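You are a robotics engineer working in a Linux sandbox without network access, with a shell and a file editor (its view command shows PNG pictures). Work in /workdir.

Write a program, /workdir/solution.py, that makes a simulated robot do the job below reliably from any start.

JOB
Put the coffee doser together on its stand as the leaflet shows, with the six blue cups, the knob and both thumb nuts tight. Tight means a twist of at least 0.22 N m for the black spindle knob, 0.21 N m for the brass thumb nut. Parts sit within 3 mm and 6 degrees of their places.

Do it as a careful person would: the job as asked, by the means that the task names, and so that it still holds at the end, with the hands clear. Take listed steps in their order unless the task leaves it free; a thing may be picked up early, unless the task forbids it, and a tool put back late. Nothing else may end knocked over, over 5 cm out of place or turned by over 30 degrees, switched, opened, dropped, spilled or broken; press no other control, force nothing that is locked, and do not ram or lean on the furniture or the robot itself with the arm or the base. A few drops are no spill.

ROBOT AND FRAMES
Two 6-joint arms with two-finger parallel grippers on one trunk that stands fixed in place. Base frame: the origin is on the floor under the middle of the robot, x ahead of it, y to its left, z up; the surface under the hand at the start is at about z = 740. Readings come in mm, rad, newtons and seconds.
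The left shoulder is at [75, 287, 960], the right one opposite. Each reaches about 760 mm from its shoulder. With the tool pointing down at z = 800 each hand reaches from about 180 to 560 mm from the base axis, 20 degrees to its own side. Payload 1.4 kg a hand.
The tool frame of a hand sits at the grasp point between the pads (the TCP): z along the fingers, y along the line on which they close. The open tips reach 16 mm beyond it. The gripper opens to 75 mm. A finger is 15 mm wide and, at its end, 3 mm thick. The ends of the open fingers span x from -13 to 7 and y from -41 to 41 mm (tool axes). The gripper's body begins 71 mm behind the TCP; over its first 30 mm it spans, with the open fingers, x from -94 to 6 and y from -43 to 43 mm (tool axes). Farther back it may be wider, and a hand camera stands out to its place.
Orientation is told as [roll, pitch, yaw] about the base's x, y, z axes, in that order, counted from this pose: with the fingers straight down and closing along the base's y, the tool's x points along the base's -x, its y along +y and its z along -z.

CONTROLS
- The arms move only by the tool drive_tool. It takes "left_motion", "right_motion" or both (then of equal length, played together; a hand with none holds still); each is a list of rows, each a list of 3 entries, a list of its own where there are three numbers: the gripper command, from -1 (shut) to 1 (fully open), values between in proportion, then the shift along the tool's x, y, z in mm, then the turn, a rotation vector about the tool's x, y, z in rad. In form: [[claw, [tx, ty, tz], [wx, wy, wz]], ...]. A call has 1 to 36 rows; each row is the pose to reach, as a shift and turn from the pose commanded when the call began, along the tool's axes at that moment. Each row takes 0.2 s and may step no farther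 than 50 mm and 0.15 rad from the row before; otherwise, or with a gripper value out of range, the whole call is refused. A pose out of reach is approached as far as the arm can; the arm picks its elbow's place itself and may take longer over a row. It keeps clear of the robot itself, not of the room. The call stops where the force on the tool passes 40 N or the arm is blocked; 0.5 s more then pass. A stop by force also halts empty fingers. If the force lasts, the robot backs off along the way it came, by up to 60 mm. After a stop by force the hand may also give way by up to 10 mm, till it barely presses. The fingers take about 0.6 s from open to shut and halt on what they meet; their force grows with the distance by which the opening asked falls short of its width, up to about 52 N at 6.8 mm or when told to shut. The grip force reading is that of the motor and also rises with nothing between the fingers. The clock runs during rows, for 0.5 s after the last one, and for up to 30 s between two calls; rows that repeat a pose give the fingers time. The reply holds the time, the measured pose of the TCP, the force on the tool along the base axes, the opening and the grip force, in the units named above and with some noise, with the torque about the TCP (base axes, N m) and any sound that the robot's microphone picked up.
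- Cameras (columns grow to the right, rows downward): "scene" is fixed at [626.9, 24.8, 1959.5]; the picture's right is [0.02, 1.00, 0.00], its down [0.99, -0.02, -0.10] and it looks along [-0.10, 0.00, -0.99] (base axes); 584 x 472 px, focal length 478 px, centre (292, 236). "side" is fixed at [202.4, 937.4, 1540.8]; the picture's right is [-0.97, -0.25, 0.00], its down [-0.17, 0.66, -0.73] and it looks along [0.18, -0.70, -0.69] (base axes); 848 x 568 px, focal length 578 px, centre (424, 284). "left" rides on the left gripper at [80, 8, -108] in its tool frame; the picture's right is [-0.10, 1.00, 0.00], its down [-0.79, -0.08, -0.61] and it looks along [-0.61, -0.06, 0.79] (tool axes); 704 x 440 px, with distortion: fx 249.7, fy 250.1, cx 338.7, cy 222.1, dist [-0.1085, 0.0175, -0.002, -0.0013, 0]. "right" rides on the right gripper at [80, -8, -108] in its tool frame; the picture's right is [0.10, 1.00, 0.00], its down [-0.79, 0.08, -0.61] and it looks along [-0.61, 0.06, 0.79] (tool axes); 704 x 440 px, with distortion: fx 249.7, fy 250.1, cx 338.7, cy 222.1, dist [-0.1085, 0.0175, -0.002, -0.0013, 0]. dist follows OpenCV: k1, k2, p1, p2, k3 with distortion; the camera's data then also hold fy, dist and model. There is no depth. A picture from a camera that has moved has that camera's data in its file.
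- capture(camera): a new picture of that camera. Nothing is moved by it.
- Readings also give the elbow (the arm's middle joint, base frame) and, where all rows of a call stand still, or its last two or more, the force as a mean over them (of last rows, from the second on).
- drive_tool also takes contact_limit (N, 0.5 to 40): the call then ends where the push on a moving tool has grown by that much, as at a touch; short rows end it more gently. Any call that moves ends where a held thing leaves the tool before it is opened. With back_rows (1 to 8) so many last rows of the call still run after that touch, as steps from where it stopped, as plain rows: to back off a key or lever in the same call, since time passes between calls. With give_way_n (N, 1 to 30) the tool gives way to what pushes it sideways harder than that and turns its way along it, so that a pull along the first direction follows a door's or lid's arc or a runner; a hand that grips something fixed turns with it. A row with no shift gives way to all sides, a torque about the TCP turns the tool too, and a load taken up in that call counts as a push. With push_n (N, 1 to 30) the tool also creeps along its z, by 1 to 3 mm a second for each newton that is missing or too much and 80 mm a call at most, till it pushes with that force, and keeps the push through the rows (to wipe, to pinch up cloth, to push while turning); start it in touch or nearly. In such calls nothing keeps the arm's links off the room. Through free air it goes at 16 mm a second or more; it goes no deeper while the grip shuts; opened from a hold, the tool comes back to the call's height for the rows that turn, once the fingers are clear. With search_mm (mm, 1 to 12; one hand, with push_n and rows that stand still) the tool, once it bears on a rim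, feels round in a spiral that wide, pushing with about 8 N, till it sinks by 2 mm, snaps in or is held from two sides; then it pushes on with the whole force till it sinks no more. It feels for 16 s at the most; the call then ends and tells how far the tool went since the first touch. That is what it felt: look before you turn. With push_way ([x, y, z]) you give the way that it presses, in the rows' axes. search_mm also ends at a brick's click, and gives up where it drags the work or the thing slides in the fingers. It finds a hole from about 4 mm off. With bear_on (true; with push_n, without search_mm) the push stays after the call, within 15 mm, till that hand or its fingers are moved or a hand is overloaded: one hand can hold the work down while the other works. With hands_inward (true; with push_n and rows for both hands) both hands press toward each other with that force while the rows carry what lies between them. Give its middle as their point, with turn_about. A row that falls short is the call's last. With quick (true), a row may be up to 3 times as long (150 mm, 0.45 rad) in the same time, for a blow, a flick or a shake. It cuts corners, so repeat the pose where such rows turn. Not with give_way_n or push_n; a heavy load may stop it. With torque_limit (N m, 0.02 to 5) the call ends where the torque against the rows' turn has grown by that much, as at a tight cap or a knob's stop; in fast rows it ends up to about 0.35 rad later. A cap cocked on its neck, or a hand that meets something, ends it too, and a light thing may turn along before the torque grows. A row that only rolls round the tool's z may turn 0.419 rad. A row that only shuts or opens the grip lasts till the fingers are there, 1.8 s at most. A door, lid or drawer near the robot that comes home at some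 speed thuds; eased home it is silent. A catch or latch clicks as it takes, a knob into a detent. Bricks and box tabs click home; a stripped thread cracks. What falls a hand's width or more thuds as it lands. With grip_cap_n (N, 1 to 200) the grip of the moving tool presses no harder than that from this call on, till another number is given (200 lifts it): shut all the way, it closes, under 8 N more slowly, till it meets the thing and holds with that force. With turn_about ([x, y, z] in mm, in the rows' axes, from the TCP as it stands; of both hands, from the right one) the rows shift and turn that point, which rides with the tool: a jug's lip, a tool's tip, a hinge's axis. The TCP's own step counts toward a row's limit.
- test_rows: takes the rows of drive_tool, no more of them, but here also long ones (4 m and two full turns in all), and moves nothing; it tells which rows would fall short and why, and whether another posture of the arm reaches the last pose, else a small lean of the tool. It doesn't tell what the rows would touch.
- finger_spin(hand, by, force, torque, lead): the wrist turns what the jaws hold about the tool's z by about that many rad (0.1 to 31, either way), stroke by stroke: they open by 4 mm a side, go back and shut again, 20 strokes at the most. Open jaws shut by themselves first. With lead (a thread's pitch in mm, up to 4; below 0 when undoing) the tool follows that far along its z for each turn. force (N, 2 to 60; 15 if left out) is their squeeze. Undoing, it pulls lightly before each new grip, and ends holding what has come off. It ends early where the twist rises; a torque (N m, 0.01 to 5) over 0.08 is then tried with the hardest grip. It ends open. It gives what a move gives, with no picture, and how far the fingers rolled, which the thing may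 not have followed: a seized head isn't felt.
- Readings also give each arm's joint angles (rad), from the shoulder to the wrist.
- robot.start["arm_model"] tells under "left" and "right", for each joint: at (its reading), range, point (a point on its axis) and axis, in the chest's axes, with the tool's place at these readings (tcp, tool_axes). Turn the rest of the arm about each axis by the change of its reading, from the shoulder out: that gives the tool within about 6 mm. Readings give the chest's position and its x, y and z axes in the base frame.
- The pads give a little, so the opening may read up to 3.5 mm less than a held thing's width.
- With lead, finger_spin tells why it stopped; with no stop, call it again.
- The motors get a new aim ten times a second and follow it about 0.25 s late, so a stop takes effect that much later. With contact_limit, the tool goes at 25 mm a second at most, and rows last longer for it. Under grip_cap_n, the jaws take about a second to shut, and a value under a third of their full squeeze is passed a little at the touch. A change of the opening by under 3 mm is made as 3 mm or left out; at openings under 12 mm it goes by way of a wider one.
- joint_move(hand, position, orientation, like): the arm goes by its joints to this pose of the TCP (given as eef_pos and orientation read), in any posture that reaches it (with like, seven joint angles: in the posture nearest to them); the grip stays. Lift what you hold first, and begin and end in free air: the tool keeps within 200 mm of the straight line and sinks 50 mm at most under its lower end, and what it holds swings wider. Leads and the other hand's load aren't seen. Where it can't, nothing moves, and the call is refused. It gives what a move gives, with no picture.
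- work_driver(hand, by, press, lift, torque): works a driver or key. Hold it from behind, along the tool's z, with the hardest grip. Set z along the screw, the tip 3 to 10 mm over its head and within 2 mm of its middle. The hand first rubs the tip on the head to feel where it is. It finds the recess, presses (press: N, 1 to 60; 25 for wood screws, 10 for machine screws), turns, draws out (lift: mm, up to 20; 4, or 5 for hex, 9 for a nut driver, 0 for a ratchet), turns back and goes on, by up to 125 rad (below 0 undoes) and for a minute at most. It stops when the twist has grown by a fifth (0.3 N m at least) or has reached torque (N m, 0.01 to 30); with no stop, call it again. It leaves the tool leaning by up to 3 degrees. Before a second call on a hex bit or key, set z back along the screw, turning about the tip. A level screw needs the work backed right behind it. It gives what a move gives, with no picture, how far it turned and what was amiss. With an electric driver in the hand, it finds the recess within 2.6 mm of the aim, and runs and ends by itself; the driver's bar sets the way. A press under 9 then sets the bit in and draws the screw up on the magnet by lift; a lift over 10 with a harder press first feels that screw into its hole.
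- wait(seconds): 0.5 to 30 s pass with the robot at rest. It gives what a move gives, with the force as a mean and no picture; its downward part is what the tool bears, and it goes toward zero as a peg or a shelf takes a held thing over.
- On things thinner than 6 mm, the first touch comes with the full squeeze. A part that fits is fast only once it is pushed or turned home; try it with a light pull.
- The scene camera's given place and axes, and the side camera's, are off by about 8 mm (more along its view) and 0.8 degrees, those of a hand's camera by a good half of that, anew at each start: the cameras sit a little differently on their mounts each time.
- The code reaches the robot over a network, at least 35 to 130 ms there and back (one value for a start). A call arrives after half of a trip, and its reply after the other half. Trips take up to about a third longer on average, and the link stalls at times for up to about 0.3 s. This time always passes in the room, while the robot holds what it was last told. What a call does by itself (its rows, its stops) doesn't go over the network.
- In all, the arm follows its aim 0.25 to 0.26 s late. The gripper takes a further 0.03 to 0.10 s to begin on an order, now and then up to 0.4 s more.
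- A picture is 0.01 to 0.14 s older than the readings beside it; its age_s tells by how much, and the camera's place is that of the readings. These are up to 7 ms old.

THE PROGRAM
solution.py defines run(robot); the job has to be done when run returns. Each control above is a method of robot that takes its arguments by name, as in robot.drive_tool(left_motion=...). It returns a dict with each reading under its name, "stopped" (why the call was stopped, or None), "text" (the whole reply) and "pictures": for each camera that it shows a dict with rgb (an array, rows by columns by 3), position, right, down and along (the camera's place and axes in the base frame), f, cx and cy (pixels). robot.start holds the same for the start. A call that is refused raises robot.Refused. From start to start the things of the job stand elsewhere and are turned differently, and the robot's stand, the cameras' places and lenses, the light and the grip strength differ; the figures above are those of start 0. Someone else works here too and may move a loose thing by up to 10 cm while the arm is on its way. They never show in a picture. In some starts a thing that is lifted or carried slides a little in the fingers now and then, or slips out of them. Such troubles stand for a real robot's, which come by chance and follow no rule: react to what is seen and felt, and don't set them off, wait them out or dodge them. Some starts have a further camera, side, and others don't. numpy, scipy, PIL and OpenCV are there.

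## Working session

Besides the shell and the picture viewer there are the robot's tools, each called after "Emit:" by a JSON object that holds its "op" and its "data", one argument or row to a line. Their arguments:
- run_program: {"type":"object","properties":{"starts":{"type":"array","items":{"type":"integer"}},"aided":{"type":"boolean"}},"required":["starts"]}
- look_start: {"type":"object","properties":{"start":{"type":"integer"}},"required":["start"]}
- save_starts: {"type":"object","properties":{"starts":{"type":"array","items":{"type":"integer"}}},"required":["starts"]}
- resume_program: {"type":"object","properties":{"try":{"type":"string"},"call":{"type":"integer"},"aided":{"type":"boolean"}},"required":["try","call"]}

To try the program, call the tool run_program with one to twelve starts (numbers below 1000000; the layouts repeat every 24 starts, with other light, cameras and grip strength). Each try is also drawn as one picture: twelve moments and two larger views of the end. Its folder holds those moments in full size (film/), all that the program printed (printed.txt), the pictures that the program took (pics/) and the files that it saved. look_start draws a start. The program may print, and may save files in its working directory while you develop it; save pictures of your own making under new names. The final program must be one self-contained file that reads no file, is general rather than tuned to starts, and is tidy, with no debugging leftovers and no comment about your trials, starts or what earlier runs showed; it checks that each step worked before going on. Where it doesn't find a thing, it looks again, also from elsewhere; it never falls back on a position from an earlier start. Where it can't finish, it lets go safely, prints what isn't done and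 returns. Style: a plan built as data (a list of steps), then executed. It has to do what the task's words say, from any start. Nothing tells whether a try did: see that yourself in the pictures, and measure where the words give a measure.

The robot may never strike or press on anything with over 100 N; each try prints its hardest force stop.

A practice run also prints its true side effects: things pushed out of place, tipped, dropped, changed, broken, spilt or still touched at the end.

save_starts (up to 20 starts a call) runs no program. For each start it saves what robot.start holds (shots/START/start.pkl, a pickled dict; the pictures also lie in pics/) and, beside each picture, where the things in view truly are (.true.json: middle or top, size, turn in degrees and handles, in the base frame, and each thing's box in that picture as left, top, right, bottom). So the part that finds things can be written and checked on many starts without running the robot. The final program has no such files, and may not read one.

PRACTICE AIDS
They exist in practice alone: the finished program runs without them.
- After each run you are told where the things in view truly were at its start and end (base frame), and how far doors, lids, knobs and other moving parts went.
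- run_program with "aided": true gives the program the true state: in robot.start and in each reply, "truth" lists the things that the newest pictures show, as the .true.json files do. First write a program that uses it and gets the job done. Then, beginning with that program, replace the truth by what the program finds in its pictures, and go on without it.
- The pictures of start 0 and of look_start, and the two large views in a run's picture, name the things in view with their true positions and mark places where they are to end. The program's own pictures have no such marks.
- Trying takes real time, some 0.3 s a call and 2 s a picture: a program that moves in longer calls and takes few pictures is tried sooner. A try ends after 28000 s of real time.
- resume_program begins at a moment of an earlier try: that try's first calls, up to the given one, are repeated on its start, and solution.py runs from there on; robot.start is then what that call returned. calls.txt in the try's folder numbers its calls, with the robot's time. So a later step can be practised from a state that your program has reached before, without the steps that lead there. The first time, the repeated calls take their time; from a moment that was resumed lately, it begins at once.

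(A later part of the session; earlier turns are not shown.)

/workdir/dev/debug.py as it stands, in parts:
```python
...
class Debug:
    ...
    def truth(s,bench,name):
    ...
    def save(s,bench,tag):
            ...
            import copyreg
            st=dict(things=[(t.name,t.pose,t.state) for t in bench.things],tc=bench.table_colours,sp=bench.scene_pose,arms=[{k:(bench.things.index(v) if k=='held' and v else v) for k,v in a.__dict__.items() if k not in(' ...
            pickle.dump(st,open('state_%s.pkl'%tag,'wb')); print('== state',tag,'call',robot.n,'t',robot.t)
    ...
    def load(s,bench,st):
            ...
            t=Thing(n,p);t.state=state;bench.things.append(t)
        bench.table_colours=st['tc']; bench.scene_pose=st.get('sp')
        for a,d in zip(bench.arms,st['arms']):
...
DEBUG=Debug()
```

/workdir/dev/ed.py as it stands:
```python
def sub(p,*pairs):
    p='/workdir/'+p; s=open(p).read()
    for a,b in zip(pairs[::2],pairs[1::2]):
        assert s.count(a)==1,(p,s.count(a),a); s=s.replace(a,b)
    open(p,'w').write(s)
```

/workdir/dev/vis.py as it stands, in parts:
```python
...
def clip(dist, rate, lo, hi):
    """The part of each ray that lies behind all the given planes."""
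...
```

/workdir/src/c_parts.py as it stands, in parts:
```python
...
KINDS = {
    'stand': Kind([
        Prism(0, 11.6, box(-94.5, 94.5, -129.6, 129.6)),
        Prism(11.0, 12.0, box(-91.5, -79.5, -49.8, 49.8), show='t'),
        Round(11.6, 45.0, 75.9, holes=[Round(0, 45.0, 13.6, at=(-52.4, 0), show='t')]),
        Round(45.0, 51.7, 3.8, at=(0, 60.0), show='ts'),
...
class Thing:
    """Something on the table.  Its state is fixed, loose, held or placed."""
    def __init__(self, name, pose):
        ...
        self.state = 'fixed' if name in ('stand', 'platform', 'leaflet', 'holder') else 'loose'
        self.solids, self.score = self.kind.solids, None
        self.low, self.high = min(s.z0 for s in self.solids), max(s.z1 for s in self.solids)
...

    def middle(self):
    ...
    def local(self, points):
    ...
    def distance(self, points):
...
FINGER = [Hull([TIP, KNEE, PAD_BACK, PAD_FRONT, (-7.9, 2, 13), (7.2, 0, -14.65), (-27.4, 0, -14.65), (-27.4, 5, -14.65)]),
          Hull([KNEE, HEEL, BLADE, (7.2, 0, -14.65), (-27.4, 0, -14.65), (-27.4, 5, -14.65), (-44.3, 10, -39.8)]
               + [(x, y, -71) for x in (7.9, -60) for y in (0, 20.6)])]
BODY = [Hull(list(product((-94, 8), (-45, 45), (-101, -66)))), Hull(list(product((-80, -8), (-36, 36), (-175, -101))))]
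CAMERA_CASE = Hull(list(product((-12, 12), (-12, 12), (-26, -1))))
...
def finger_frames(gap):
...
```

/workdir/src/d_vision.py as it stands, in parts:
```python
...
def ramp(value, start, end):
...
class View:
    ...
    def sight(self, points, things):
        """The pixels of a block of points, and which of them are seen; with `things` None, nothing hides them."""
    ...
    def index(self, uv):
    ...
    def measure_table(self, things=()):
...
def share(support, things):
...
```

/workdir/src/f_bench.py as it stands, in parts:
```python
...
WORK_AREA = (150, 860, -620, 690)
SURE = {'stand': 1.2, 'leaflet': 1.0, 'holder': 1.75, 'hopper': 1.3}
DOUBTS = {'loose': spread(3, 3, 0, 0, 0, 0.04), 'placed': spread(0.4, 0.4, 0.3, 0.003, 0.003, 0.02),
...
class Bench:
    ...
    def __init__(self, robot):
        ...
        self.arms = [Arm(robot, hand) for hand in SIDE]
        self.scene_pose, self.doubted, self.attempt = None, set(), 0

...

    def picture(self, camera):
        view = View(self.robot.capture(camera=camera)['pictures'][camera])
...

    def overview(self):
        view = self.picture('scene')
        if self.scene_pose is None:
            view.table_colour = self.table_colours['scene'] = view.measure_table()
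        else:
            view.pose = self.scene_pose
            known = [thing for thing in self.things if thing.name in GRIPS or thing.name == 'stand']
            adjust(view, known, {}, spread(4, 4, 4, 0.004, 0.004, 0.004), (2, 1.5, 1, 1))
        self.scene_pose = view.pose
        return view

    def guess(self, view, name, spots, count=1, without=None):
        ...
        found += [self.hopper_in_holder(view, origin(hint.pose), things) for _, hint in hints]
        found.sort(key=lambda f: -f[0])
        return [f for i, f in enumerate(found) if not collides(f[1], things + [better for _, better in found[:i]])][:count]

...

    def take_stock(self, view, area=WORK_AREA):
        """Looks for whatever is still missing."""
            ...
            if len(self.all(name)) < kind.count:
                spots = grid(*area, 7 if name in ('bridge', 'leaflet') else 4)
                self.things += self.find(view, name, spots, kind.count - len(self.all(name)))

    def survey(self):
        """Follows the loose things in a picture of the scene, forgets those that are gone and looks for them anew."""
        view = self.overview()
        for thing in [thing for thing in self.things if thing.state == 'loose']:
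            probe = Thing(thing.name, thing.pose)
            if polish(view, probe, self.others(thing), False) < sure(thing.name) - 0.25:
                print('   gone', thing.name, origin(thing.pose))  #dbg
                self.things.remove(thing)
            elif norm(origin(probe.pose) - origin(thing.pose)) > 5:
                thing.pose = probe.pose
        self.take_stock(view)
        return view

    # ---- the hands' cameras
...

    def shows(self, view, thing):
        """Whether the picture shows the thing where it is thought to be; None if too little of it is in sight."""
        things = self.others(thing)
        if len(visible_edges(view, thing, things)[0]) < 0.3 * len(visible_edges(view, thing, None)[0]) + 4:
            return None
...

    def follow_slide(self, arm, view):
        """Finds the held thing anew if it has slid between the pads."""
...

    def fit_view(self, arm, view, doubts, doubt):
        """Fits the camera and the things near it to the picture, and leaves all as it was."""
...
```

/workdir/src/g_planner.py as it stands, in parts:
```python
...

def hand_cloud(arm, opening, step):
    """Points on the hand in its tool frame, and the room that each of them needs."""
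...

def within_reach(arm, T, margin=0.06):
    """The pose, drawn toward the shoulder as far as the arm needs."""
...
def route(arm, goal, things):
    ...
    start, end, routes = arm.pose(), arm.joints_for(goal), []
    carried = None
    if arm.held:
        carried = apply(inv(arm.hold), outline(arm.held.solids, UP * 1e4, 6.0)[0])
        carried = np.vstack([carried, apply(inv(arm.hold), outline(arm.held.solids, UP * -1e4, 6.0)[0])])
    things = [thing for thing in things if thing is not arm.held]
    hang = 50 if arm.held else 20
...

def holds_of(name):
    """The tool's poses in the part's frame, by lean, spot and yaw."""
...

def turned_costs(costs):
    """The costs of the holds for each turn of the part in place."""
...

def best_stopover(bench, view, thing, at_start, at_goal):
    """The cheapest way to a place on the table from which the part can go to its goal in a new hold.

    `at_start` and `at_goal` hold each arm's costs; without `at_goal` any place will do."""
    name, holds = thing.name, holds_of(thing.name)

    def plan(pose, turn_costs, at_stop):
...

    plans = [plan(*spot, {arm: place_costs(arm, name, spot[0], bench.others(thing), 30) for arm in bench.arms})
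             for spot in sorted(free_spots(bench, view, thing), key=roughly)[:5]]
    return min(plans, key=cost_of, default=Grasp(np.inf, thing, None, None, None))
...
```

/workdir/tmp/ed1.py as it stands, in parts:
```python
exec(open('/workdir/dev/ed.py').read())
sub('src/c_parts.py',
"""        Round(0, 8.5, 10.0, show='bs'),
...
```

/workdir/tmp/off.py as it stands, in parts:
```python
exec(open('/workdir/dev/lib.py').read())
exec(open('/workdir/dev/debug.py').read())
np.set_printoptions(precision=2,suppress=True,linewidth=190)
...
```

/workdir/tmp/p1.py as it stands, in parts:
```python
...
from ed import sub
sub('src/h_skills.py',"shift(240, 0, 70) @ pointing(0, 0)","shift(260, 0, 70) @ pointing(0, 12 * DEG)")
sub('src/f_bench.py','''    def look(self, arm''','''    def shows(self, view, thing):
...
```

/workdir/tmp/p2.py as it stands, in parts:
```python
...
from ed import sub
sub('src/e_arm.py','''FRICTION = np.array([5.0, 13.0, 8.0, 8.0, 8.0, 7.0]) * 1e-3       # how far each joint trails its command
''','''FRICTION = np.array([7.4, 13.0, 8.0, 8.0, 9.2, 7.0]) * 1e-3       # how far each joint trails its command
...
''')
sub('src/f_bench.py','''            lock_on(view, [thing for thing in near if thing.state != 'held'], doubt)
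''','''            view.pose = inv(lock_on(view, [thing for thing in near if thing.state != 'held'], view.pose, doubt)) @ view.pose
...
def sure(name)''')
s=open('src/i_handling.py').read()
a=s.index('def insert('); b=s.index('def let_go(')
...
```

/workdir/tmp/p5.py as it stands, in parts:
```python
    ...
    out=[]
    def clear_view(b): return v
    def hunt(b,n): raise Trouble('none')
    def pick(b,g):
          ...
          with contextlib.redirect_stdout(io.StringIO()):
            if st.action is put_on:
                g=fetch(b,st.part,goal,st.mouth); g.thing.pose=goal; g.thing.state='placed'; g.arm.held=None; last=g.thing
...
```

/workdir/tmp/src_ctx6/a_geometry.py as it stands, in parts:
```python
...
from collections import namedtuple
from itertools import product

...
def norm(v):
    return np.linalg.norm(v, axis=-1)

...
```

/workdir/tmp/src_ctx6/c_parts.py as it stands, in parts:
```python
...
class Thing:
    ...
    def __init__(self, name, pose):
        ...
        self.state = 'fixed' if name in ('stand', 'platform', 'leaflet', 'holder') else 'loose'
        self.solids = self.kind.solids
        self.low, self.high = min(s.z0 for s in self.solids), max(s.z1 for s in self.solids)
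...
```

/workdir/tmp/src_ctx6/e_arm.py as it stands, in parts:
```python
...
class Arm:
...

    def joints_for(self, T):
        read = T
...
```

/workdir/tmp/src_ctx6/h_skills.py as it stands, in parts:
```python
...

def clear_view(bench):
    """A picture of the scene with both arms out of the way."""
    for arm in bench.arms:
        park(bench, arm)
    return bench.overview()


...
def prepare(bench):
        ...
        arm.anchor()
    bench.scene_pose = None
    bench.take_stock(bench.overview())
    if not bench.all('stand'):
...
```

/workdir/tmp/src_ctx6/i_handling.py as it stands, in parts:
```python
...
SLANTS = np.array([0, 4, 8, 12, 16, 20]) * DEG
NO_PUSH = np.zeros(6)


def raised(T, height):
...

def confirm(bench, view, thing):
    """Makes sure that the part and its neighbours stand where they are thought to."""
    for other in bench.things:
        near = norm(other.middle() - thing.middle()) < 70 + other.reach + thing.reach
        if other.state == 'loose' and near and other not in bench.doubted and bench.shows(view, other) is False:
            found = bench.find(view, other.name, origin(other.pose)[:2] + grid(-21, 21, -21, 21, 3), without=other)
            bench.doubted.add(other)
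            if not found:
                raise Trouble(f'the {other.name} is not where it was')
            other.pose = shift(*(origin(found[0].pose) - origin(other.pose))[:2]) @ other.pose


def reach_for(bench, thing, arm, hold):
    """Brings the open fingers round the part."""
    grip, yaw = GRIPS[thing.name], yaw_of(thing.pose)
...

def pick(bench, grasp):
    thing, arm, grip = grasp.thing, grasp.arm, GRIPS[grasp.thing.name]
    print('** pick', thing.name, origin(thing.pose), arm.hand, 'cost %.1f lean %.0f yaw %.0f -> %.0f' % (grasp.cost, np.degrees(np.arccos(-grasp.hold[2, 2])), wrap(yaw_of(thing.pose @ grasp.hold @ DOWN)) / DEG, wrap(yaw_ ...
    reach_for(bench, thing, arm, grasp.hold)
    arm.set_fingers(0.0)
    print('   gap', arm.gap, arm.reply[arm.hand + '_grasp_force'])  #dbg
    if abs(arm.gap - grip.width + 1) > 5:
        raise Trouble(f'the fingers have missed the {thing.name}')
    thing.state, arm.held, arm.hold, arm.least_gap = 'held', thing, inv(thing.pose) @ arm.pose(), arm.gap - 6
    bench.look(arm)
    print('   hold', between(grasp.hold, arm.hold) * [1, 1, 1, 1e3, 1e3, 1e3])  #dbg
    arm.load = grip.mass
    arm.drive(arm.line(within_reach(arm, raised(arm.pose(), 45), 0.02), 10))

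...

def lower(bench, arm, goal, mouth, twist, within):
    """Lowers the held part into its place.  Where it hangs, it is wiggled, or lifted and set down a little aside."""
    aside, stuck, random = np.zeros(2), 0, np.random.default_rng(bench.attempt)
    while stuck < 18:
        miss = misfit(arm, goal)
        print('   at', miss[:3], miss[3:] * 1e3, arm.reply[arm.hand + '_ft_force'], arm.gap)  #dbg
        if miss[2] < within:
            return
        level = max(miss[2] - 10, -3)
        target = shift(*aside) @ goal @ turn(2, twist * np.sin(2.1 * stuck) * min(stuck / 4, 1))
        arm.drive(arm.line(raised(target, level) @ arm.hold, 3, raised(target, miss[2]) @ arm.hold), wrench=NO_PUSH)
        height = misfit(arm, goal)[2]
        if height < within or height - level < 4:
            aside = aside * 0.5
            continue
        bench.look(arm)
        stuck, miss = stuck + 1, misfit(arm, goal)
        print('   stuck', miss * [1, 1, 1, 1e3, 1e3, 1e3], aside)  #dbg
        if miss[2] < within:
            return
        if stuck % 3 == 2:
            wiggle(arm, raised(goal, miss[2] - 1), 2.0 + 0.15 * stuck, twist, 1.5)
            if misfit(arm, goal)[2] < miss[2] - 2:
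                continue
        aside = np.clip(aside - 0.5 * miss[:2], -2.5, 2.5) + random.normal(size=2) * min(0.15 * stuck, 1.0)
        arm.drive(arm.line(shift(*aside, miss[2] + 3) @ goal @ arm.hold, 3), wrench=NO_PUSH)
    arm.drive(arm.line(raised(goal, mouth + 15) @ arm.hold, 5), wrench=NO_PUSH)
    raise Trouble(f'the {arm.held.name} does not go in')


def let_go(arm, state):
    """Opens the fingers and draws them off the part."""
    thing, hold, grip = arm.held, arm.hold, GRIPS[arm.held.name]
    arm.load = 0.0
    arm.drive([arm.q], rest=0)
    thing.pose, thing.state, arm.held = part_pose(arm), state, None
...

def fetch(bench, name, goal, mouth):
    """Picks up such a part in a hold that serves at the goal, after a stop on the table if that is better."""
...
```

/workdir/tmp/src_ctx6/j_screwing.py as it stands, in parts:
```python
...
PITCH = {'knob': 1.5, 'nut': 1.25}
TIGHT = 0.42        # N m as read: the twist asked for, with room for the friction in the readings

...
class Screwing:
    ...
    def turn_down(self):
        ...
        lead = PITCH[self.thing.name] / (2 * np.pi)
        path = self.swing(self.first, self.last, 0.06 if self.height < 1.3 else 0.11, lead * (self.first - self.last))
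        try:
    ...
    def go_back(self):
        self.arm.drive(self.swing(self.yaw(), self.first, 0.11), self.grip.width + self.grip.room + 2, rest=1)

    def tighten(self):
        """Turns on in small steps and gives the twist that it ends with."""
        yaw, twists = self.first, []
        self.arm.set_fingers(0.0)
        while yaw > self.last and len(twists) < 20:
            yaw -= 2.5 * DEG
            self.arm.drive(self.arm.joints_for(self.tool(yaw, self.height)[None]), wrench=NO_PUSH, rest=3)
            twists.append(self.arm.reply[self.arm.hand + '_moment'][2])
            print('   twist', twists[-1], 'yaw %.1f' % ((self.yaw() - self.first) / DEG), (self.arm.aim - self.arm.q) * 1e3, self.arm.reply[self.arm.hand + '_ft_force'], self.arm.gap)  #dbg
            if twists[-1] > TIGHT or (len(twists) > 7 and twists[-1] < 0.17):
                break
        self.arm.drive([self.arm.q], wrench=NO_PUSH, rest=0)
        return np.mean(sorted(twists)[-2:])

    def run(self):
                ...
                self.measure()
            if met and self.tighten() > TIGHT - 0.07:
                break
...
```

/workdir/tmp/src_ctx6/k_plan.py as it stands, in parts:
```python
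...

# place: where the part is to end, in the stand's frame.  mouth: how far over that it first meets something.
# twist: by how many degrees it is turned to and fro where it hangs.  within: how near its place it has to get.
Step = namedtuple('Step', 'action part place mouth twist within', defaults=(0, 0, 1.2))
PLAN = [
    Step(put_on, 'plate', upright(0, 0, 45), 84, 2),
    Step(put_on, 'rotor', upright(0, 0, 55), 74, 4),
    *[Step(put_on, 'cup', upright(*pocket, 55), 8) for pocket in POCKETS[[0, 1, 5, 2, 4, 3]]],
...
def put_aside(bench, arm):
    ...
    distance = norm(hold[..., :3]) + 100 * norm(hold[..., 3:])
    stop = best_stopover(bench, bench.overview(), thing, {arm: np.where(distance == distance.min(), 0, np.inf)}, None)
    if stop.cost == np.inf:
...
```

```bash
cd /workdir; cat > tmp/h2.py <<'EOF'
exec(open('/workdir/tmp/c2.py').read())
R=[]
for s in eval(sys.argv[1]):
    v,th,free=shot(s); b=Bench(Fake(s))
    if 'hopper' not in [t.name for t in free]: continue
    h=[t for t in th if t.name=='hopper'][0]
    b.things=[Thing('platform',np.eye(4))]+[t for t in th if t.name not in('hopper','holder')]
    g=b.guess(v,'hopper',grid(*WORK_AREA,4),3)
    d=[norm(origin(t.pose)[:2]-origin(h.pose)[:2]) for _,t in g]
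    tr=[(sc,i,t.pose[2,3]-h.pose[2,3]) for i,((sc,t),k) in enumerate(zip(g,d)) if k<12]; fa=[sc for (sc,t),k in zip(g,d) if k>=12]
    R.append('s%d:%s/%.2f'%(s,'%.2f%s%s'%(tr[0][0],'#%d'%tr[0][1] if tr[0][1] else '','z' if abs(tr[0][2])>2 else '') if tr else 'NONE',max(fa,default=0)))
print(' '.join(R))
EOF
(python3 tmp/h2.py "range(0,44)" > tmp/o1.txt 2>&1 &) ; python3 tmp/h2.py "range(100,140)"; sleep 10; cat tmp/o1.txt
```

```text
s101:1.53/1.10 s102:2.53/1.23 s103:1.46/1.13 s104:2.05/1.26 s105:2.17/1.30 s107:1.85/1.39 s108:1.97/1.28 s109:1.84/1.13 s110:2.37/1.24 s111:1.81/1.18 s113:1.96/1.29 s114:1.66/1.12 s115:1.61/1.43 s116:2.10/1.15 s117:2.24/1.76 s118:2.22/1.27 s119:2.13/1.20 s120:1.91/1.28 s121:1.95/1.11 s122:2.55/1.33 s123:2.59/1.36 s124:1.85/1.16 s125:1.14#1/1.17 s126:2.23/1.62 s127:1.26/1.17 s128:1.96/1.20 s129:2.22/1.42 s131:2.11/1.45 s132:2.43/1.16 s133:1.51/1.06 s134:2.04/1.21 s135:1.68/1.21 s137:1.77/1.15 s138:1.53/1.13 s139:1.56/1.38
s0:2.35/1.40 s1:1.76/1.24 s2:2.12/1.25 s3:2.40/0.96 s4:2.33/1.32 s5:2.49/1.27 s6:2.42/1.21 s7:1.79/1.35 s8:1.85/1.22 s9:2.01/1.63 s11:1.46/1.28 s12:1.96/1.29 s13:1.74/1.23 s14:2.90/1.44 s15:1.62/1.57 s16:2.20/0.94 s17:2.31/1.34 s18:2.21/1.17 s19:1.50/1.50 s20:2.10/1.32 s21:1.80/1.36 s22:1.67/1.09 s23:2.18/1.44 s24:2.00/1.29 s25:2.46/1.24 s26:2.89/1.41 s27:2.42/1.10 s28:1.82/1.29 s29:2.21/1.45 s30:2.57/1.31 s32:1.82/1.41 s33:1.52/1.15 s34:2.29/1.50 s35:2.05/1.29 s36:1.62/1.01 s37:2.06/1.49 s38:2.64/1.32 s39:1.37/1.21 s41:2.59/1.18 s42:1.98/1.05 s43:1.42/1.33
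023_start0
   8 d493 z0: 1.05(76,z6) 1.00(5,z-0)
   10 d490 z0: 1.14(3,z-0) 1.08(80,z6) 0.67(24,z-0)
   27 d571 z-0: 2.15(2,z-0) 1.60(17,z0) 0.64(80,z6)
   31 d429 z-0: 1.40(0,z-0) 0.86(25,z0) 0.85(80,z6)
   33 d478 z-0: 1.34(2,z-0) 0.98(78,z6)
```

```bash
cd /workdir; python3 - <<'EOF'
exec(open('/workdir/dev/ed.py').read())
sub('src/c_parts.py',"self.solids, self.score = self.kind.solids, None","self.solids = self.kind.solids")
sub('src/f_bench.py',"'hopper': 1.3}","'hopper': 1.05}",
"self.scene_pose, self.doubted, self.attempt = None, set(), 0","self.scene_pose, self.denied, self.attempt = None, [], 0",
'''    def picture(self, camera):''','''    def was_denied(self, thing):
        """Whether a hand's camera has once failed to show such a thing at that place."""
        return any(other.name == thing.name and norm(other.middle() - thing.middle()) < 20 for other in self.denied)

    def picture(self, camera):''',
"""        found.sort(key=lambda f: -f[0])
        return [f for""","""        found.sort(key=lambda f: 0.5 * self.was_denied(f[1]) - f[0])
        return [f for""",
'''    def take_stock(self, view, area=WORK_AREA):''','''    def take_stock(self, view):''',
"grid(*area, 7 if","grid(*WORK_AREA, 7 if",
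'''    def survey(self):
        """Follows the loose things in a picture of the scene, forgets those that are gone and looks for them anew."""
        view = self.overview()
        for thing in [thing for thing in self.things if thing.state == 'loose']:
            probe = Thing(thing.name, thing.pose)
            if polish(view, probe, self.others(thing), False) < sure(thing.name) - 0.25:
                print('   gone', thing.name, origin(thing.pose))  #dbg
                self.things.remove(thing)
            elif norm(origin(probe.pose) - origin(thing.pose)) > 5:
                thing.pose = probe.pose
        self.take_stock(view)
        return view
''','''    def gone(self, view):
        """The loose things that have left their places, of those that the arms don't hide from the scene camera."""
        eye, links, gone = origin(view.pose), np.vstack([arm.skeleton() for arm in self.arms]), []
        for thing in self.things:
            if thing.state == 'loose' and norm(np.cross(unit(thing.middle() - eye), links - eye)).min() > 60 + thing.size:
                probe = Thing(thing.name, thing.pose)
                score = polish(view, probe, self.others(thing), False)
                if score < sure(thing.name) - 0.3 or norm(origin(probe.pose) - origin(thing.pose)) > 8:
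                    print('   gone', thing.name, origin(thing.pose), round(score, 2), origin(probe.pose))  #dbg
                    gone.append(thing)
        return gone

    def survey(self):
        """Forgets the things that are gone, and looks for them anew."""
        view = self.overview()
        for thing in self.gone(view):
            self.things.remove(thing)
        self.take_stock(view)
''',
'''    def overview(self):
        view = self.picture('scene')
        if self.scene_pose is None:
            view.table_colour = self.table_colours['scene'] = view.measure_table()
        else:
            view.pose = self.scene_pose
            known = [thing for thing in self.things if thing.name in GRIPS or thing.name == 'stand']
            adjust(view, known, {}, spread(4, 4, 4, 0.004, 0.004, 0.004), (2, 1.5, 1, 1))
        self.scene_pose = view.pose
        return view
''','''    def overview(self):
        """A picture of the scene, with the camera's pose fitted to the known things."""
        view = self.picture('scene')
        if view.table_colour is None:
            view.table_colour = self.table_colours['scene'] = view.measure_table()
        known = [thing for thing in self.things if thing.name in GRIPS or thing.name == 'stand']
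        adjust(view, known, {}, spread(4, 4, 4, 0.004, 0.004, 0.004), (2, 1.5, 1, 1))
        return view
''',
"self.scene_pose, self.denied, self.attempt = None, [], 0","self.denied, self.attempt = [], 0")
sub('src/e_arm.py','''    def joints_for(self, T):''','''    def skeleton(self):
        """Points along the middle of the arm and the hand."""
        tool, joints, _ = chain(self.side, self.q)
        corners = [*joints[1:5], *apply(tool, [(-44, 0, -90), (0, 0, -20)])]
        return np.vstack([segment(a, b, 30)[0] for a, b in zip(corners, corners[1:])] + [origin(tool @ self.mount)])

    def joints_for(self, T):''')
sub('src/h_skills.py',"""    bench.scene_pose = None
""","",
'''def clear_view(bench):
    """A picture of the scene with both arms out of the way."""
    for arm in bench.arms:
        park(bench, arm)
    return bench.overview()
''','''def stand_back(bench):
    """Takes both arms out of the scene camera's way."""
    for arm in bench.arms:
        park(bench, arm)
''',
'''    for arm in bench.arms:
        park(bench, arm)
    bench.survey()
    for arm, yaw''','''    stand_back(bench)
    bench.survey()
    for arm, yaw''')
sub('src/g_planner.py','''def turned_costs(costs):''','''def pick_costs(bench, part, things):
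    """For each arm, what each hold costs with the part where it lies among these things."""
    own = {arm: hold_costs(arm, part.name) for arm in bench.arms}
    things = [thing for thing in things if thing is not part]
    return {arm: own[arm] + place_costs(arm, part.name, part.pose, things, 25, own[arm] < np.inf) for arm in own}


def least(costs):
    return min(arm_costs.min() for arm_costs in costs.values())


def turned_costs(costs):''',
'''def best_stopover(bench, view, thing, at_start, at_goal):
    """The cheapest way to a place on the table from which the part can go to its goal in a new hold.

    `at_start` and `at_goal` hold each arm's costs; without `at_goal` any place will do."""
    name, holds = thing.name, holds_of(thing.name)
''','''def best_stopover(bench, thing, at_start, at_goal=None, away=0, ghosts=()):
    """The cheapest way to a place on the table, at least so far away, from which the part can go on in a new hold.

    `at_start` and `at_goal` hold each arm's costs.  `ghosts` are parts that will be there later."""
    name, holds, things = thing.name, holds_of(thing.name), [*bench.others(thing), *ghosts]
    spots = [spot for spot in free_spots(bench, bench.overview(), thing) if norm(origin(spot[0]) - origin(thing.pose)) >= away]
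''',
'''place_costs(arm, name, spot[0], bench.others(thing), 30) for arm in bench.arms})
             for spot in sorted(free_spots(bench, view, thing), key=roughly)[:5]]''','''place_costs(arm, name, spot[0], things, 30) for arm in bench.arms})
             for spot in sorted(spots, key=roughly)[:6]]''')
s=open('src/i_handling.py').read()
a=s.index("def confirm("); b=s.index("def reach_for")
s=s[:a]+'''def confirm(bench, view, thing):
    """Makes sure that the part and its neighbours stand where they are thought to."""
    for other in bench.things:
        near = norm(other.middle() - thing.middle()) < 70 + other.reach + thing.reach
        if other.state == 'loose' and near and not bench.was_denied(other) and bench.shows(view, other) is False:
            bench.denied.append(Thing(other.name, other.pose))
            found = bench.find(view, other.name, origin(other.pose)[:2] + grid(-21, 21, -21, 21, 3), without=other)
            if not found or not bench.shows(view, found[0], other):
                bench.things.remove(other)
                raise Trouble(f'the {other.name} is not where it was')
            other.pose = found[0].pose if other.kind.period else shift(*origin(found[0].pose) - origin(other.pose)) @ other.pose


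'''+s[b:]
a=s.index("def lower("); b=s.index("def let_go")
s=s[:a]+'''def lower(bench, arm, goal, mouth, twist, within):
    """Lowers the held part into its place.  Where it hangs, it is wiggled, or lifted and set down a little aside."""
    facing = turn(2, yaw_of(arm.pose() @ DOWN))[:2, :2]
    aside, stuck, miss = np.zeros(2), 0, misfit(arm, goal)
    lowest = miss[2]
    while stuck < 18:
        level = max(miss[2] - (7 if miss[2] > mouth - 3 else 9), -3)
        target = shift(*aside) @ goal @ turn(2, twist * np.sin(2.1 * stuck) * min(stuck / 4, 1))
        arm.drive(arm.line(raised(target, level) @ arm.hold, 3, raised(target, miss[2]) @ arm.hold), wrench=NO_PUSH)
        short = misfit(arm, goal)[2] > max(level + 4, within)
        if short:
            bench.look(arm)
        miss = misfit(arm, goal)
        print('   stuck' if short else '   at', stuck, miss * [1, 1, 1, 1e3, 1e3, 1e3], aside, arm.reply[arm.hand + '_ft_force'], arm.gap)  #dbg
        if miss[2] < within:
            return
        engaged = miss[2] < mouth - 3
        if miss[2] < lowest - 2.5:
            lowest, aside = miss[2], np.clip(0.6 * miss[:2], -2, 2) if short and engaged else aside * (0.5 if engaged else 1)
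            continue
        stuck += 1
        if stuck % 3 == 2:
            wiggle(arm, raised(goal, miss[2] - 1), 2.0 + 0.15 * stuck, twist, 1.5)
            miss, height = misfit(arm, goal), miss[2]
            if miss[2] < height - 2:
                continue
        spiral = np.sqrt(stuck - 1) * facing @ [1.2 * np.cos(2.4 * stuck), 0.7 * np.sin(2.4 * stuck)]
        aside = 0.4 * spiral if engaged else spiral - np.clip(0.4 * (miss[:2] - aside), -1.2, 1.2)
        arm.drive(arm.line(shift(*aside, miss[2] + 3) @ goal @ arm.hold, 3), wrench=NO_PUSH)
        miss = misfit(arm, goal)
    arm.drive(arm.line(raised(goal, mouth + 15) @ arm.hold, 5), wrench=NO_PUSH)
    raise Trouble(f'the {arm.held.name} does not go in')


'''+s[b:]
a=s.index("def fetch(")
s=s[:a]+'''def move_aside(bench, part, ghosts=()):
    """Puts the part somewhere else on the table, if a hand can."""
    stand_back(bench)
    stop = best_stopover(bench, part, pick_costs(bench, part, bench.things), away=160, ghosts=ghosts)
    if stop.cost < np.inf:
        pick(bench, stop)
        set_down(bench, stop.arm, stop.goal)


def free_up(bench, part, ghosts=()):
    """Moves a neighbour away if that makes the part much easier to get at."""
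    limit = least(pick_costs(bench, part, bench.things)) - 2 * STOP_COST
    for other in bench.others(part) if limit > 0 else ():
        if other.state == 'loose' and other.name in GRIPS and norm(other.middle() - part.middle()) < 200 + other.size:
            if least(pick_costs(bench, part, bench.others(other))) < limit:
                return move_aside(bench, other, ghosts)


def loose_parts(bench, name):
    if bench.gone(bench.overview()) or not bench.all(name, 'loose'):
        hunt(bench, name)
    return bench.all(name, 'loose')


def fetch(bench, name, goal, mouth):
    """Picks up such a part in a hold that serves at the goal, after a stop on the table if that is better."""
    for stops_left in (2, 1, 0):
        at_start = {part: pick_costs(bench, part, bench.things) for part in loose_parts(bench, name)}
        part, grasps, at_goal = min(at_start, key=lambda part: least(at_start[part])), [], {}
        if stops_left and least(at_start[part]) == np.inf:
            free_up(bench, part)
            continue
        things = bench.others(part) if len(at_start) == 1 else bench.things
        for slant, arm in product(SLANTS if name == 'bridge' else [0], bench.arms):
            end, own = slanted(goal, mouth, slant), hold_costs(arm, name)
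            costs = place_costs(arm, name, end, things, (8 if slant else mouth) + 8, own < np.inf) + slant / (2.5 * DEG)
            grasps += [best_grasp(part, arm, at_start[part][arm], costs, end, like_turns(name)) for part in at_start]
            costs = (turned_costs(costs) + like_turns(name)[:, None, None, None]).min(0) + own
            at_goal[arm] = np.minimum(costs, at_goal.get(arm, np.inf))
        grasp = min(grasps, key=cost_of)
        if stops_left and least(at_start[part]) + least(at_goal) + STOP_COST + 2 < grasp.cost:
            stand_back(bench)
            stop = best_stopover(bench, part, at_start[part], at_goal)
            print('   direct %.1f stop %.1f' % (grasp.cost, stop.cost))  #dbg
            if stop.cost + STOP_COST < grasp.cost:
                pick(bench, stop)
                set_down(bench, stop.arm, stop.goal)
                continue
        if grasp.cost == np.inf:
            raise Trouble(f'no hand can take the {name} to its place')
        pick(bench, grasp)
        return grasp


def sits_right(bench, arm, thing, goal, step):
    """Measures where the part that was let go has come to rest, and tells whether that is its place."""
    thing.pose = goal
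    view = bench.look(arm, {thing: spread(0.7, 0.7, 1.5, 0.01, 0.01, 0.02)})
    bench.search_for(view, thing, goal, spread(1.5, 1.5, 4 + step.mouth / 4, 0.04, 0.04, 0.02))
    miss = between(goal, thing.pose)
    print('   end', miss * [1, 1, 1, 1e3, 1e3, 1e3], bench.shows(view, thing), DEBUG.truth(bench, thing.name)[:6])  #dbg
    return norm(miss[:2]) < 2.5 and miss[2] < step.within + 1.5 and tilt_of(thing.pose) < 4 * DEG


def put_on(bench, step):
    """Puts a part on the stand, and takes hold of it again if it doesn't come to sit right."""
    goal = bench.one('stand').pose @ step.place
    grasp = fetch(bench, step.part, goal, step.mouth)
    arm, thing, level = grasp.arm, grasp.thing, tilt_of(grasp.goal) < DEG
    mouth = step.mouth if level else 8
    bring(bench, arm, grasp.goal, mouth)
    for again in range(3):
        if again:
            grip(bench, thing, arm, grasp.hold)
        lower(bench, arm, grasp.goal, mouth, step.twist * DEG, step.within if level else 3.5)
        let_go(arm, 'placed')
        if sits_right(bench, arm, thing, grasp.goal if level else goal @ turn(2, yaw_of(inv(goal) @ grasp.goal)), step):
            return
    raise Trouble(f'the {thing.name} does not sit right')
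'''
open('src/i_handling.py','w').write(s)
sub('src/i_handling.py','''def pick(bench, grasp):
    thing, arm, grip = grasp.thing, grasp.arm, GRIPS[grasp.thing.name]
''','''def take_hold(bench, thing, arm, hold):
    grip = GRIPS[thing.name]
    reach_for(bench, thing, arm, hold)
    arm.set_fingers(0.0)
    print('   gap', arm.gap, arm.reply[arm.hand + '_grasp_force'])  #dbg
    if abs(arm.gap - grip.width + 1) > 5:
        raise Trouble(f'the fingers have missed the {thing.name}')
    thing.state, arm.held, arm.hold, arm.least_gap = 'held', thing, inv(thing.pose) @ arm.pose(), arm.gap - 6
    bench.look(arm)
    print('   hold', between(hold, arm.hold) * [1, 1, 1, 1e3, 1e3, 1e3])  #dbg
    arm.load = grip.mass


def pick(bench, grasp):
    thing, arm = grasp.thing, grasp.arm
''','''    reach_for(bench, thing, arm, grasp.hold)
    arm.set_fingers(0.0)
    print('   gap', arm.gap, arm.reply[arm.hand + '_grasp_force'])  #dbg
    if abs(arm.gap - grip.width + 1) > 5:
        raise Trouble(f'the fingers have missed the {thing.name}')
    thing.state, arm.held, arm.hold, arm.least_gap = 'held', thing, inv(thing.pose) @ arm.pose(), arm.gap - 6
    bench.look(arm)
    print('   hold', between(grasp.hold, arm.hold) * [1, 1, 1, 1e3, 1e3, 1e3])  #dbg
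    arm.load = grip.mass
    arm.drive''','''    take_hold(bench, thing, arm, grasp.hold)
    arm.drive''',"grip(bench, thing, arm, grasp.hold)","take_hold(bench, thing, arm, grasp.hold)",
"""NO_PUSH = np.zeros(6)
""","""NO_PUSH = np.zeros(6)
STOP_COST = 3.0
""")
sub('src/f_bench.py','''    def shows(self, view, thing):
        """Whether the picture shows the thing where it is thought to be; None if too little of it is in sight."""
        things = self.others(thing)
''','''    def shows(self, view, thing, instead_of=None):
        """Whether the picture shows the thing where it is thought to be; None if too little of it is in sight."""
        things = self.others(instead_of or thing)
''')
s=open('src/f_bench.py').read()
a=s.index("    def follow_slide("); b=s.index("    def fit_view")
s=s[:a]+'''    def search_for(self, view, thing, pivot, doubt):
        """Moves the thing about the pivot, within a wide covariance, if the picture shows it clearly better so."""
        things, fits = self.others(thing), []
        for move in (np.eye(4), lock_on(view, [thing], pivot, doubt, things)):
            probe = Thing(thing.name, move @ thing.pose)
            support = adjust(view, [probe], {probe: DOUBTS['held']}, STILL, (2, 1.5, 1, 1), things)[0]
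            fits.append((share(support, [probe]), probe.pose))
        moved = between(pivot, fits[1][1] @ inv(fits[0][1]) @ pivot)
        print('   slide', fits[0][0], fits[1][0], between(fits[0][1], fits[1][1]) * [1, 1, 1, 1e3, 1e3, 1e3]) if fits[1][0] > fits[0][0] + 0.03 else 0  #dbg
        if fits[1][0] > fits[0][0] + 0.06 + 0.02 * min(moved @ np.linalg.solve(doubt + DOUBTS['held'], moved), 10):
            print('   SLID')  #dbg
            thing.pose = fits[1][1]

    def follow_slide(self, arm, view):
        """Finds the held thing anew if it has slid between the pads."""
        tool = view.pose @ inv(arm.mount)
        axes = np.kron(np.eye(2), tool[:3, :3])
        arm.held.pose = tool @ inv(arm.hold)
        self.search_for(view, arm.held, tool, axes @ SLIDE @ axes.T)
        arm.hold = inv(arm.held.pose) @ tool

'''+s[b:]
open('src/f_bench.py','w').write(s)
sub('src/j_screwing.py','''TIGHT = 0.42        # N m as read: the twist asked for, with room for the friction in the readings''','''TWIST = 0.40        # N m as read: what is aimed at, since the joints' friction shows in the readings
TIGHT = 0.30        # N m as read: what has to be reached at least''',
"0.06 if self.height < 1.3 else 0.11","0.06 if self.height < 1.3 else 0.1","self.first, 0.11)","self.first, 0.1)",
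'''        """Turns on in small steps and gives the twist that it ends with."""
        yaw, twists = self.first, []
        self.arm.set_fingers(0.0)
        while yaw > self.last and len(twists) < 20:
            yaw -= 2.5 * DEG
            self.arm.drive(self.arm.joints_for(self.tool(yaw, self.height)[None]), wrench=NO_PUSH, rest=3)
            twists.append(self.arm.reply[self.arm.hand + '_moment'][2])
            print('   twist', twists[-1], 'yaw %.1f' % ((self.yaw() - self.first) / DEG), (self.arm.aim - self.arm.q) * 1e3, self.arm.reply[self.arm.hand + '_ft_force'], self.arm.gap)  #dbg
            if twists[-1] > TIGHT or (len(twists) > 7 and twists[-1] < 0.17):
                break
        self.arm.drive([self.arm.q], wrench=NO_PUSH, rest=0)
        return np.mean(sorted(twists)[-2:])
''','''        """Turns on in small steps.  Gives the twist that both the reading and the wrist's give have shown twice."""
        arm, twists = self.arm, [0.0]
        arm.set_fingers(0.0)
        for yaw in np.arange(self.first, self.last, -2.5 * DEG)[1:25]:
            arm.drive(arm.joints_for(self.tool(yaw, self.height)[None]), wrench=NO_PUSH, rest=3)
            wound = STIFFNESS[5] * (abs(arm.aim - arm.q - arm.bias)[5] - 2 * FRICTION[5])
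            twists = sorted(twists + [min(arm.reply[arm.hand + '_moment'][2], wound)])
            print('   twist', arm.reply[arm.hand + '_moment'][2], '%.2f yaw %.1f' % (wound, (self.yaw() - self.first) / DEG), (arm.aim - arm.q) * 1e3, arm.bias * 1e3, arm.gap)  #dbg
            if twists[-2] > TWIST or (len(twists) > 9 and twists[-1] < 0.15):
                break
        arm.drive([arm.q], wrench=NO_PUSH, rest=0)
        return twists[-2]
''',"self.tighten() > TIGHT - 0.07","self.tighten() > TIGHT")
sub('src/k_plan.py','''# place: where''','''def make_room(bench, _):
    """Moves those parts aside that would be hard to get at once the doser has grown."""
    ghosts = [Thing(step.part, bench.one('stand').pose @ step.place) for step in PLAN if step.action is put_on]
    order = [ghost.name for ghost in ghosts]

    def cost_in_turn(part):
        before = ghosts[:order.index(part.name) + order.count(part.name) - 1]
        left = [thing for thing in bench.things if thing.name not in order[:len(before) + 1]]
        return least(pick_costs(bench, part, before + left))

    for part in [thing for thing in bench.things if thing.name in order]:
        if cost_in_turn(part) > STOP_COST + 2:
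            free_up(bench, part, ghosts)
            if cost_in_turn(part) > least(pick_costs(bench, part, bench.things)) + STOP_COST:
                move_aside(bench, part, ghosts)


# place: where''',"""PLAN = [
""","""PLAN = [
    Step(make_room, 'parts', None),
""","""    stop = best_stopover(bench, bench.overview(), thing, {arm: np.where(distance == distance.min(), 0, np.inf)}, None)""",
"""    stop = best_stopover(bench, thing, {arm: np.where(distance == distance.min(), 0, np.inf)})""")
sub('dev/debug.py',"sp=bench.scene_pose,","denied=[(t.name,t.pose) for t in bench.denied],","; bench.scene_pose=st.get('sp')","; bench.denied=[Thing(*d) for d in st.get('denied',[])]")
sub('tmp/p5.py',"    def clear_view(b): return v\n","    def stand_back(b): pass\n    b.overview=lambda:v; b.gone=lambda v:[]\n","            if st.action is put_on:","            if st.action is make_room: make_room(b,st); out.append('|')\n            elif st.action is put_on:")
EOF
(python3 tmp/p5.py 0 "range(0,12)" > tmp/o1.txt 2>&1 &) ; python3 tmp/p5.py 0 "range(12,24)" > tmp/o2.txt 2>&1; sleep 15; cat tmp/o1.txt tmp/o2.txt
```

```text
Traceback (most recent call last):
  File "/workdir/tmp/p5.py", line 21, in <module>
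    goal=S@st.place
         ~^~~~~~~~~
ValueError: matmul: Input operand 1 does not have enough dimensions (has 0, gufunc core with signature (n?,k),(k,m?)->(n?,m?) requires 1)
Traceback (most recent call last):
  File "/workdir/tmp/p5.py", line 21, in <module>
    goal=S@st.place
         ~^~~~~~~~~
ValueError: matmul: Input operand 1 does not have enough dimensions (has 0, gufunc core with signature (n?,k),(k,m?)->(n?,m?) requires 1)
```

```bash
cd /workdir; sed -i "s/        goal=S@st.place/        goal=None if st.place is None else S@st.place/" tmp/p5.py; (timeout 550 python3 tmp/p5.py 0 "range(0,12)" > tmp/o1.txt 2>&1 &) ; timeout 550 python3 tmp/p5.py 0 "range(12,24)" > tmp/o2.txt 2>&1; sleep 15; cat tmp/o1.txt tmp/o2.txt
```

```text
0 161s | pla:l1/23 rot:l0/23 cup:l0/23 cup:l1/23 cup:l1/23 cup:l1/35 cup:r1/35 cup:r1/40 dis:l1/23 spa:l0/23 spa:l1/35 kno:l3/44 [l130/23] bri:l6/30~4,38 nut:l1/23 [l130/30] nut:l1/30 [l110/40] hop:r3/58 lid:r5/58
1 156s | pla:l2/23 rot:l0/23 cup:l1/23 cup:l1/23 cup:r1/35 cup:r2/44 cup:r1/30 cup:r2/47 dis:l0/23 spa:l0/30 spa:r1/40 kno:l0/23 [l130/23] bri:l7/35~4,38 nut:l1/23 [l120/30] nut:l2/35 [l100/44] hop:r3/58 lid:r3/53
2 165s nut:l3/35>(305,530) spa:l3/40>(620,530) | pla:l1/23 rot:l0/23 cup:l1/23 cup:l1/30 cup:r1/35 cup:r1/40 cup:r1/30 cup:r1/30 dis:l1/23 spa:l0/30 spa:l1/40 kno:l0/23 [l130/23] bri:l7/35~4,38 nut:l1/23 [l120/30] nut:l2/35 [l100/44] hop:r2/53 lid:r3/53
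12 127s | pla:l1/35 rot:l1/35 cup:l3/40 cup:l2/44 cup:r1/35 cup:r1/35 cup:r0/30 cup:r2/47 dis:l1/35 spa:l1/40 spa:r1/40 kno:l1/35 [l100/44] bri:r11/47~12,40 nut:l2/35 [l100/47] nut:r2/40 [r100/47] hop:r2/50 lid:r2/50
13 135s | pla:l2/40 rot:r1/40 cup:l3/40 cup:l2/44 cup:r1/35 cup:r1/35 cup:r1/30 cup:r1/30 dis:l1/35 spa:l1/40 spa:r1/40 kno:l1/35 [l100/47] bri:r12/44~12,40 nut:l2/40 [l100/47] nut:r2/35 [r100/47] hop:r2/50 lid:r4/53
14 163s spa:l1/35>(270,-135) | pla:l3/23 rot:l0/23 cup:l0/23 cup:l1/23 cup:l1/35 cup:l1/35 cup:r2/44 cup:r5/58 dis:l1/23 spa:l0/23 spa:l1/35 kno:l0/23 [l130/23] bri:l6/30~4,38 nut:l1/23 [l130/30] nut:r8/53 [l110/40] hop:l2/53 lid:r5/58
```

```bash
cd /workdir; timeout 500 python3 -m cProfile -s tottime tmp/p5.py 0 "[5]" 2>&1 | head -30 | cut -c1-260; nproc; env | grep -i thread
```

```text
5 119s spa:l2/47>(620,530) | pla:l1/30 rot:l1/30 cup:l2/30 cup:l1/40 cup:r1/30 cup:r1/30 cup:r1/30 cup:r1/23 dis:l1/30 spa:l1/35 spa:r1/30 kno:l1/30 [l120/40] bri:r7/47~4,40 nut:l1/30 [l120/40] nut:r1/30 [r120/40] hop:r1/40 lid:r2/44
         9785291 function calls (9751926 primitive calls) in 119.740 seconds

   Ordered by: internal time

   ncalls  tottime  percall  cumtime  percall filename:lineno(function)
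    74673   33.624    0.000   33.624    0.000 {method 'reduce' of 'numpy.ufunc' objects}
      143   17.503    0.122   97.271    0.680 g_planner.py:19(clearance)
     9311   17.475    0.002   42.683    0.005 _linalg.py:2623(norm)
    90029   17.413    0.000   17.630    0.000 a_geometry.py:64(apply)
     3564    4.967    0.001   21.324    0.006 b_solids.py:57(distance)
    10834    4.302    0.000    9.877    0.001 a_geometry.py:114(chain)
   187625    3.908    0.000    5.930    0.000 a_geometry.py:40(turn)
      677    3.426    0.005   10.010    0.015 b_solids.py:99(sideways)
     2887    2.077    0.001    6.347    0.002 b_solids.py:54(sideways)
    13127    1.770    0.000    1.991    0.000 _linalg.py:557(inv)
     1073    1.577    0.001    1.577    0.001 {method 'nonzero' of 'numpy.ndarray' objects}
     6355    1.315    0.000    2.198    0.000 a_geometry.py:134(solve_joints)
    28023    0.980    0.000    1.013    0.000 shape_base.py:380(stack)
   331726    0.830    0.000    1.928    0.000 _shape_base_impl.py:1211(tile)
     2123    0.614    0.000    0.644    0.000 numeric.py:324(full)
     5415    0.551    0.000    0.699    0.000 a_geometry.py:80(twisted)
   331291    0.521    0.000    0.724    0.000 _twodim_base_impl.py:176(eye)
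   138092    0.418    0.000    1.130    0.000 a_geometry.py:34(shift)
   235877    0.403    0.000    0.403    0.000 {method 'repeat' of 'numpy.ndarray' objects}
     1083    0.401    0.000   12.652    0.012 e_arm.py:85(joints_for)
    15897    0.340    0.000    0.340    0.000 _methods.py:98(_clip)
      787    0.339    0.000    3.635    0.005 g_planner.py:106(holds_of)
     2896    0.206    0.000    0.206    0.000 b_solids.py:37(radius)
   380086    0.203    0.000    0.203    0.000 {built-in method numpy.array}
2
```

```bash
cd /workdir; python3 - <<'EOF'
exec(open('/workdir/dev/ed.py').read())
s=open('src/g_planner.py').read()
a=s.index("def hand_cloud"); b=s.index("def within_reach")
s=s[:a]+'''@lru_cache
def hand_surfaces(step):
    return (np.vstack([hull.surface(step) for hull in FINGER]), np.vstack([hull.surface(2.5 * step) for hull in BODY]),
            CAMERA_CASE.surface(2 * step))


def hand_cloud(arm, opening, step):
    """Points on the hand in its tool frame, and the room that each of them needs."""
    finger, body, case = hand_surfaces(step)
    stalk = segment(apply(arm.mount, [(0, 0, -14)])[0], (0, 0, -150), 10)[0]
    points = np.vstack([apply(f, finger) for f in finger_frames(opening)] + [body, stalk, apply(arm.mount, case)])
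    return points, np.r_[np.tile(3 * ramp(finger[:, 2], -10, -50), 2), [5] * len(body), [8] * len(stalk), [3] * len(case)]


@lru_cache
def skin(name):
    """Points on all the edges of such a thing."""
    return np.vstack([points for solid in KINDS[name].solids for points, _ in solid.edges(UP * 1e4, 6.0)])


def clearance(arm, q, opening, things, step=4.0, carried=None):
    """How near the arm comes to the table and to each of the things at each of these readings, up to 20 mm."""
    points, room = hand_cloud(arm, opening, step)
    if carried is not None:
        points, room = np.vstack([points, carried]), np.r_[room, np.zeros(len(carried))]
    tool = arm.pose_at(q)
    read, joints, _ = chain(arm.side, q)
    shares = np.linspace(0, 1, 4)[:, None]
    links = [joints[:, k, None] + shares * (joints[:, k + 1, None] - joints[:, k, None]) * 0.8 ** (k == 2) for k in (2, 3)]
    points = np.concatenate([apply(tool, points), apply(tool @ inv(read), np.concatenate(links, 1))], 1)
    room = np.r_[room, [45] * 8]
    low, high = points.min(0) - room[:, None], points.max(0) + room[:, None]
    gaps = [(points[..., 2] - TABLE - room).min(1)]
    for thing in things:
        extra = 10 if thing.name in ('platform', 'leaflet') else 0
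        body = apply(thing.pose, skin(thing.name))
        start, end = body.min(0) - 22 - extra, body.max(0) + 22 + extra
        some = np.flatnonzero(((high > start) & (low < end)).all(1))
        P, needs = points[:, some], room[some, None]
        poses, which = np.nonzero(((P > start - needs) & (P < end + needs)).all(2))
        P, gap = thing.local(P[poses, which]), np.full(len(q), 20.0)
        P[:, 2] = np.where(P[:, 2] > thing.low, np.maximum(P[:, 2], thing.waist), P[:, 2])
        np.minimum.at(gap, poses, np.min([solid.distance(P) for solid in thing.solids], 0) - needs[which, 0] - extra)
        gaps.append(gap)
    return np.array(gaps).T


'''+s[b:]
open('src/g_planner.py','w').write(s)
sub('src/g_planner.py','''    carried = None
    if arm.held:
        carried = apply(inv(arm.hold), outline(arm.held.solids, UP * 1e4, 6.0)[0])
        carried = np.vstack([carried, apply(inv(arm.hold), outline(arm.held.solids, UP * -1e4, 6.0)[0])])
''','''    carried = apply(inv(arm.hold), skin(arm.held.name)) if arm.held else None
''','def holds_of(name):','@lru_cache\ndef holds_of(name):')
sub('src/a_geometry.py','from itertools import product','from functools import lru_cache\nfrom itertools import product',
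'    return np.linalg.norm(v, axis=-1)',"    return np.sqrt(np.einsum('...i,...i', v, v))")
EOF
timeout 500 python3 -m cProfile -s tottime tmp/p5.py 0 "[5]" 2>&1 | head -20 | cut -c1-260
```

```text
5 33s spa:l2/47>(620,530) | pla:l1/30 rot:l1/30 cup:l2/30 cup:l1/40 cup:r1/30 cup:r1/30 cup:r1/30 cup:r1/23 dis:l1/30 spa:l1/35 spa:r1/30 kno:l1/30 [l120/40] bri:r7/47~4,40 nut:l1/30 [l120/40] nut:r1/30 [r120/40] hop:r1/40 lid:r2/44
         5520376 function calls (5495671 primitive calls) in 33.460 seconds

   Ordered by: internal time

   ncalls  tottime  percall  cumtime  percall filename:lineno(function)
    16835    4.342    0.000    4.342    0.000 {method 'reduce' of 'numpy.ufunc' objects}
    10834    4.318    0.000    9.900    0.001 a_geometry.py:115(chain)
      143    3.948    0.028   15.354    0.107 g_planner.py:25(clearance)
    78705    3.265    0.000    4.542    0.000 a_geometry.py:41(turn)
     6447    2.596    0.000    8.371    0.001 b_solids.py:57(distance)
    10459    1.930    0.000    1.959    0.000 a_geometry.py:65(apply)
    13127    1.668    0.000    1.834    0.000 _linalg.py:557(inv)
     5411    1.473    0.000    2.862    0.001 b_solids.py:54(sideways)
     6355    1.283    0.000    2.149    0.000 a_geometry.py:135(solve_joints)
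    28023    0.971    0.000    1.004    0.000 shape_base.py:380(stack)
     1036    0.840    0.001    2.912    0.003 b_solids.py:99(sideways)
     9978    0.824    0.000    0.824    0.000 {built-in method numpy._core._multiarray_umath.c_einsum}
   141218    0.538    0.000    1.302    0.000 _shape_base_impl.py:1211(tile)
     5415    0.504    0.000    0.651    0.000 a_geometry.py:81(twisted)
```

```bash
cd /workdir; (timeout 570 python3 tmp/p5.py 0 "range(3,14)" > tmp/o1.txt 2>&1 &) ; timeout 570 python3 tmp/p5.py 0 "range(14,24)" > tmp/o2.txt 2>&1; sleep 45; cat tmp/o1.txt tmp/o2.txt | sed -E 's/ (pla|rot|cup|dis|spa|kno|nut|hop|lid):[lr][0-3]\/[0-9]+( |$)/ /g; s/ (pla|rot|cup|dis|spa|kno|nut|hop|lid):[lr][0-3]\/[0-9]+( |$)/ /g; s/ (pla|rot|cup|dis|spa|kno|nut|hop|lid):[lr][0-3]\/[0-9]+( |$)/ /g'
```

```text
3 36s | cup:r1/30 [l130/16] bri:l5/23~0,37 [l130/23] [l130/30] 
4 50s | cup:r2/47 [l130/23] bri:l6/23~4,37 [l130/30] [l120/35] lid:r1/23>(305,5) 
5 45s spa:l2/47>(620,530) | cup:r1/23 [l120/40] bri:r7/47~4,40 [l120/40] [r120/40] 
6 43s | cup:r1/23 [l130/23] bri:r5/40~0,27 [l130/23] [r130/23] 
7 47s | cup:l1/23 [l130/16] bri:l5/23~0,37 [l130/23] [l130/30] 
8 46s | cup:r1/35 [l130/23] bri:r5/44~0,28 [l130/23] [r120/30] 
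9 65s nut:l3/30>(340,530) | cup:r2/35 [l130/16] bri:l5/35~0,38 [l130/23] [l120/40] 
10 48s | cup:r1/23 [l120/40] bri:r7/47~4,40 [l120/40] !!nut no hand  [r120/40] 
11 53s nut:l2/30>(305,530) | cup:r1/23 [l130/23] bri:r5/44~0,28 [l130/23] [r120/30] 
12 29s | cup:r2/47 [l100/44] bri:r12/47~12,40 [l100/47] [r100/47] 
13 23s | cup:r1/30 [l100/47] bri:r12/44~12,40 [l100/47] [r100/47] lid:r4/53
14 51s spa:l1/35>(270,-135) | cup:r5/58 [l130/23] bri:l6/30~4,38 [l130/30] nut:r8/53 [l110/40] lid:r5/58
15 42s | cup:r1/23 [l130/23] bri:r5/35~0,38 [l130/23] [r130/23] 
16 52s spa:r1/8>(270,-520) | cup:r9/56 [l130/23] bri:r5/35~0,38 [l130/23] nut:l5/40 [r130/23] 
17 46s | cup:r1/35 [l130/23] bri:r5/44~0,28 [l130/23] [r120/30] 
18 40s | cup:r1/30 !!knob no hand  [l110/40] bri:r13/53~12,40 [l110/44] [r90/50] !!lid no hand 
19 72s cup:r0/16>(445,-520) | cup:r4/44 kno:r4/50 [l130/16] bri:r5/40~0,27 [l130/16] nut:l7/50 [l130/23] 
20 35s | cup:r3/50 [l130/23] bri:l7/35~4,38 [l130/30] !!nut none [l100/44] hop:l4/62 
21 41s | cup:l2/44 [l130/16] bri:l5/23~0,37 [l130/23] [l130/30] 
22 54s hop:r1/35>(410,-520) | cup:r6/60 [l130/35] bri:l11/35~12,38 [l110/40] [l90/50] hop:r1/23>(375,-30) lid:r2/35>(340,-30) 
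23 40s | cup:r2/30 [l130/23] bri:l7/35~4,38 [l120/30] [l100/44] 
```

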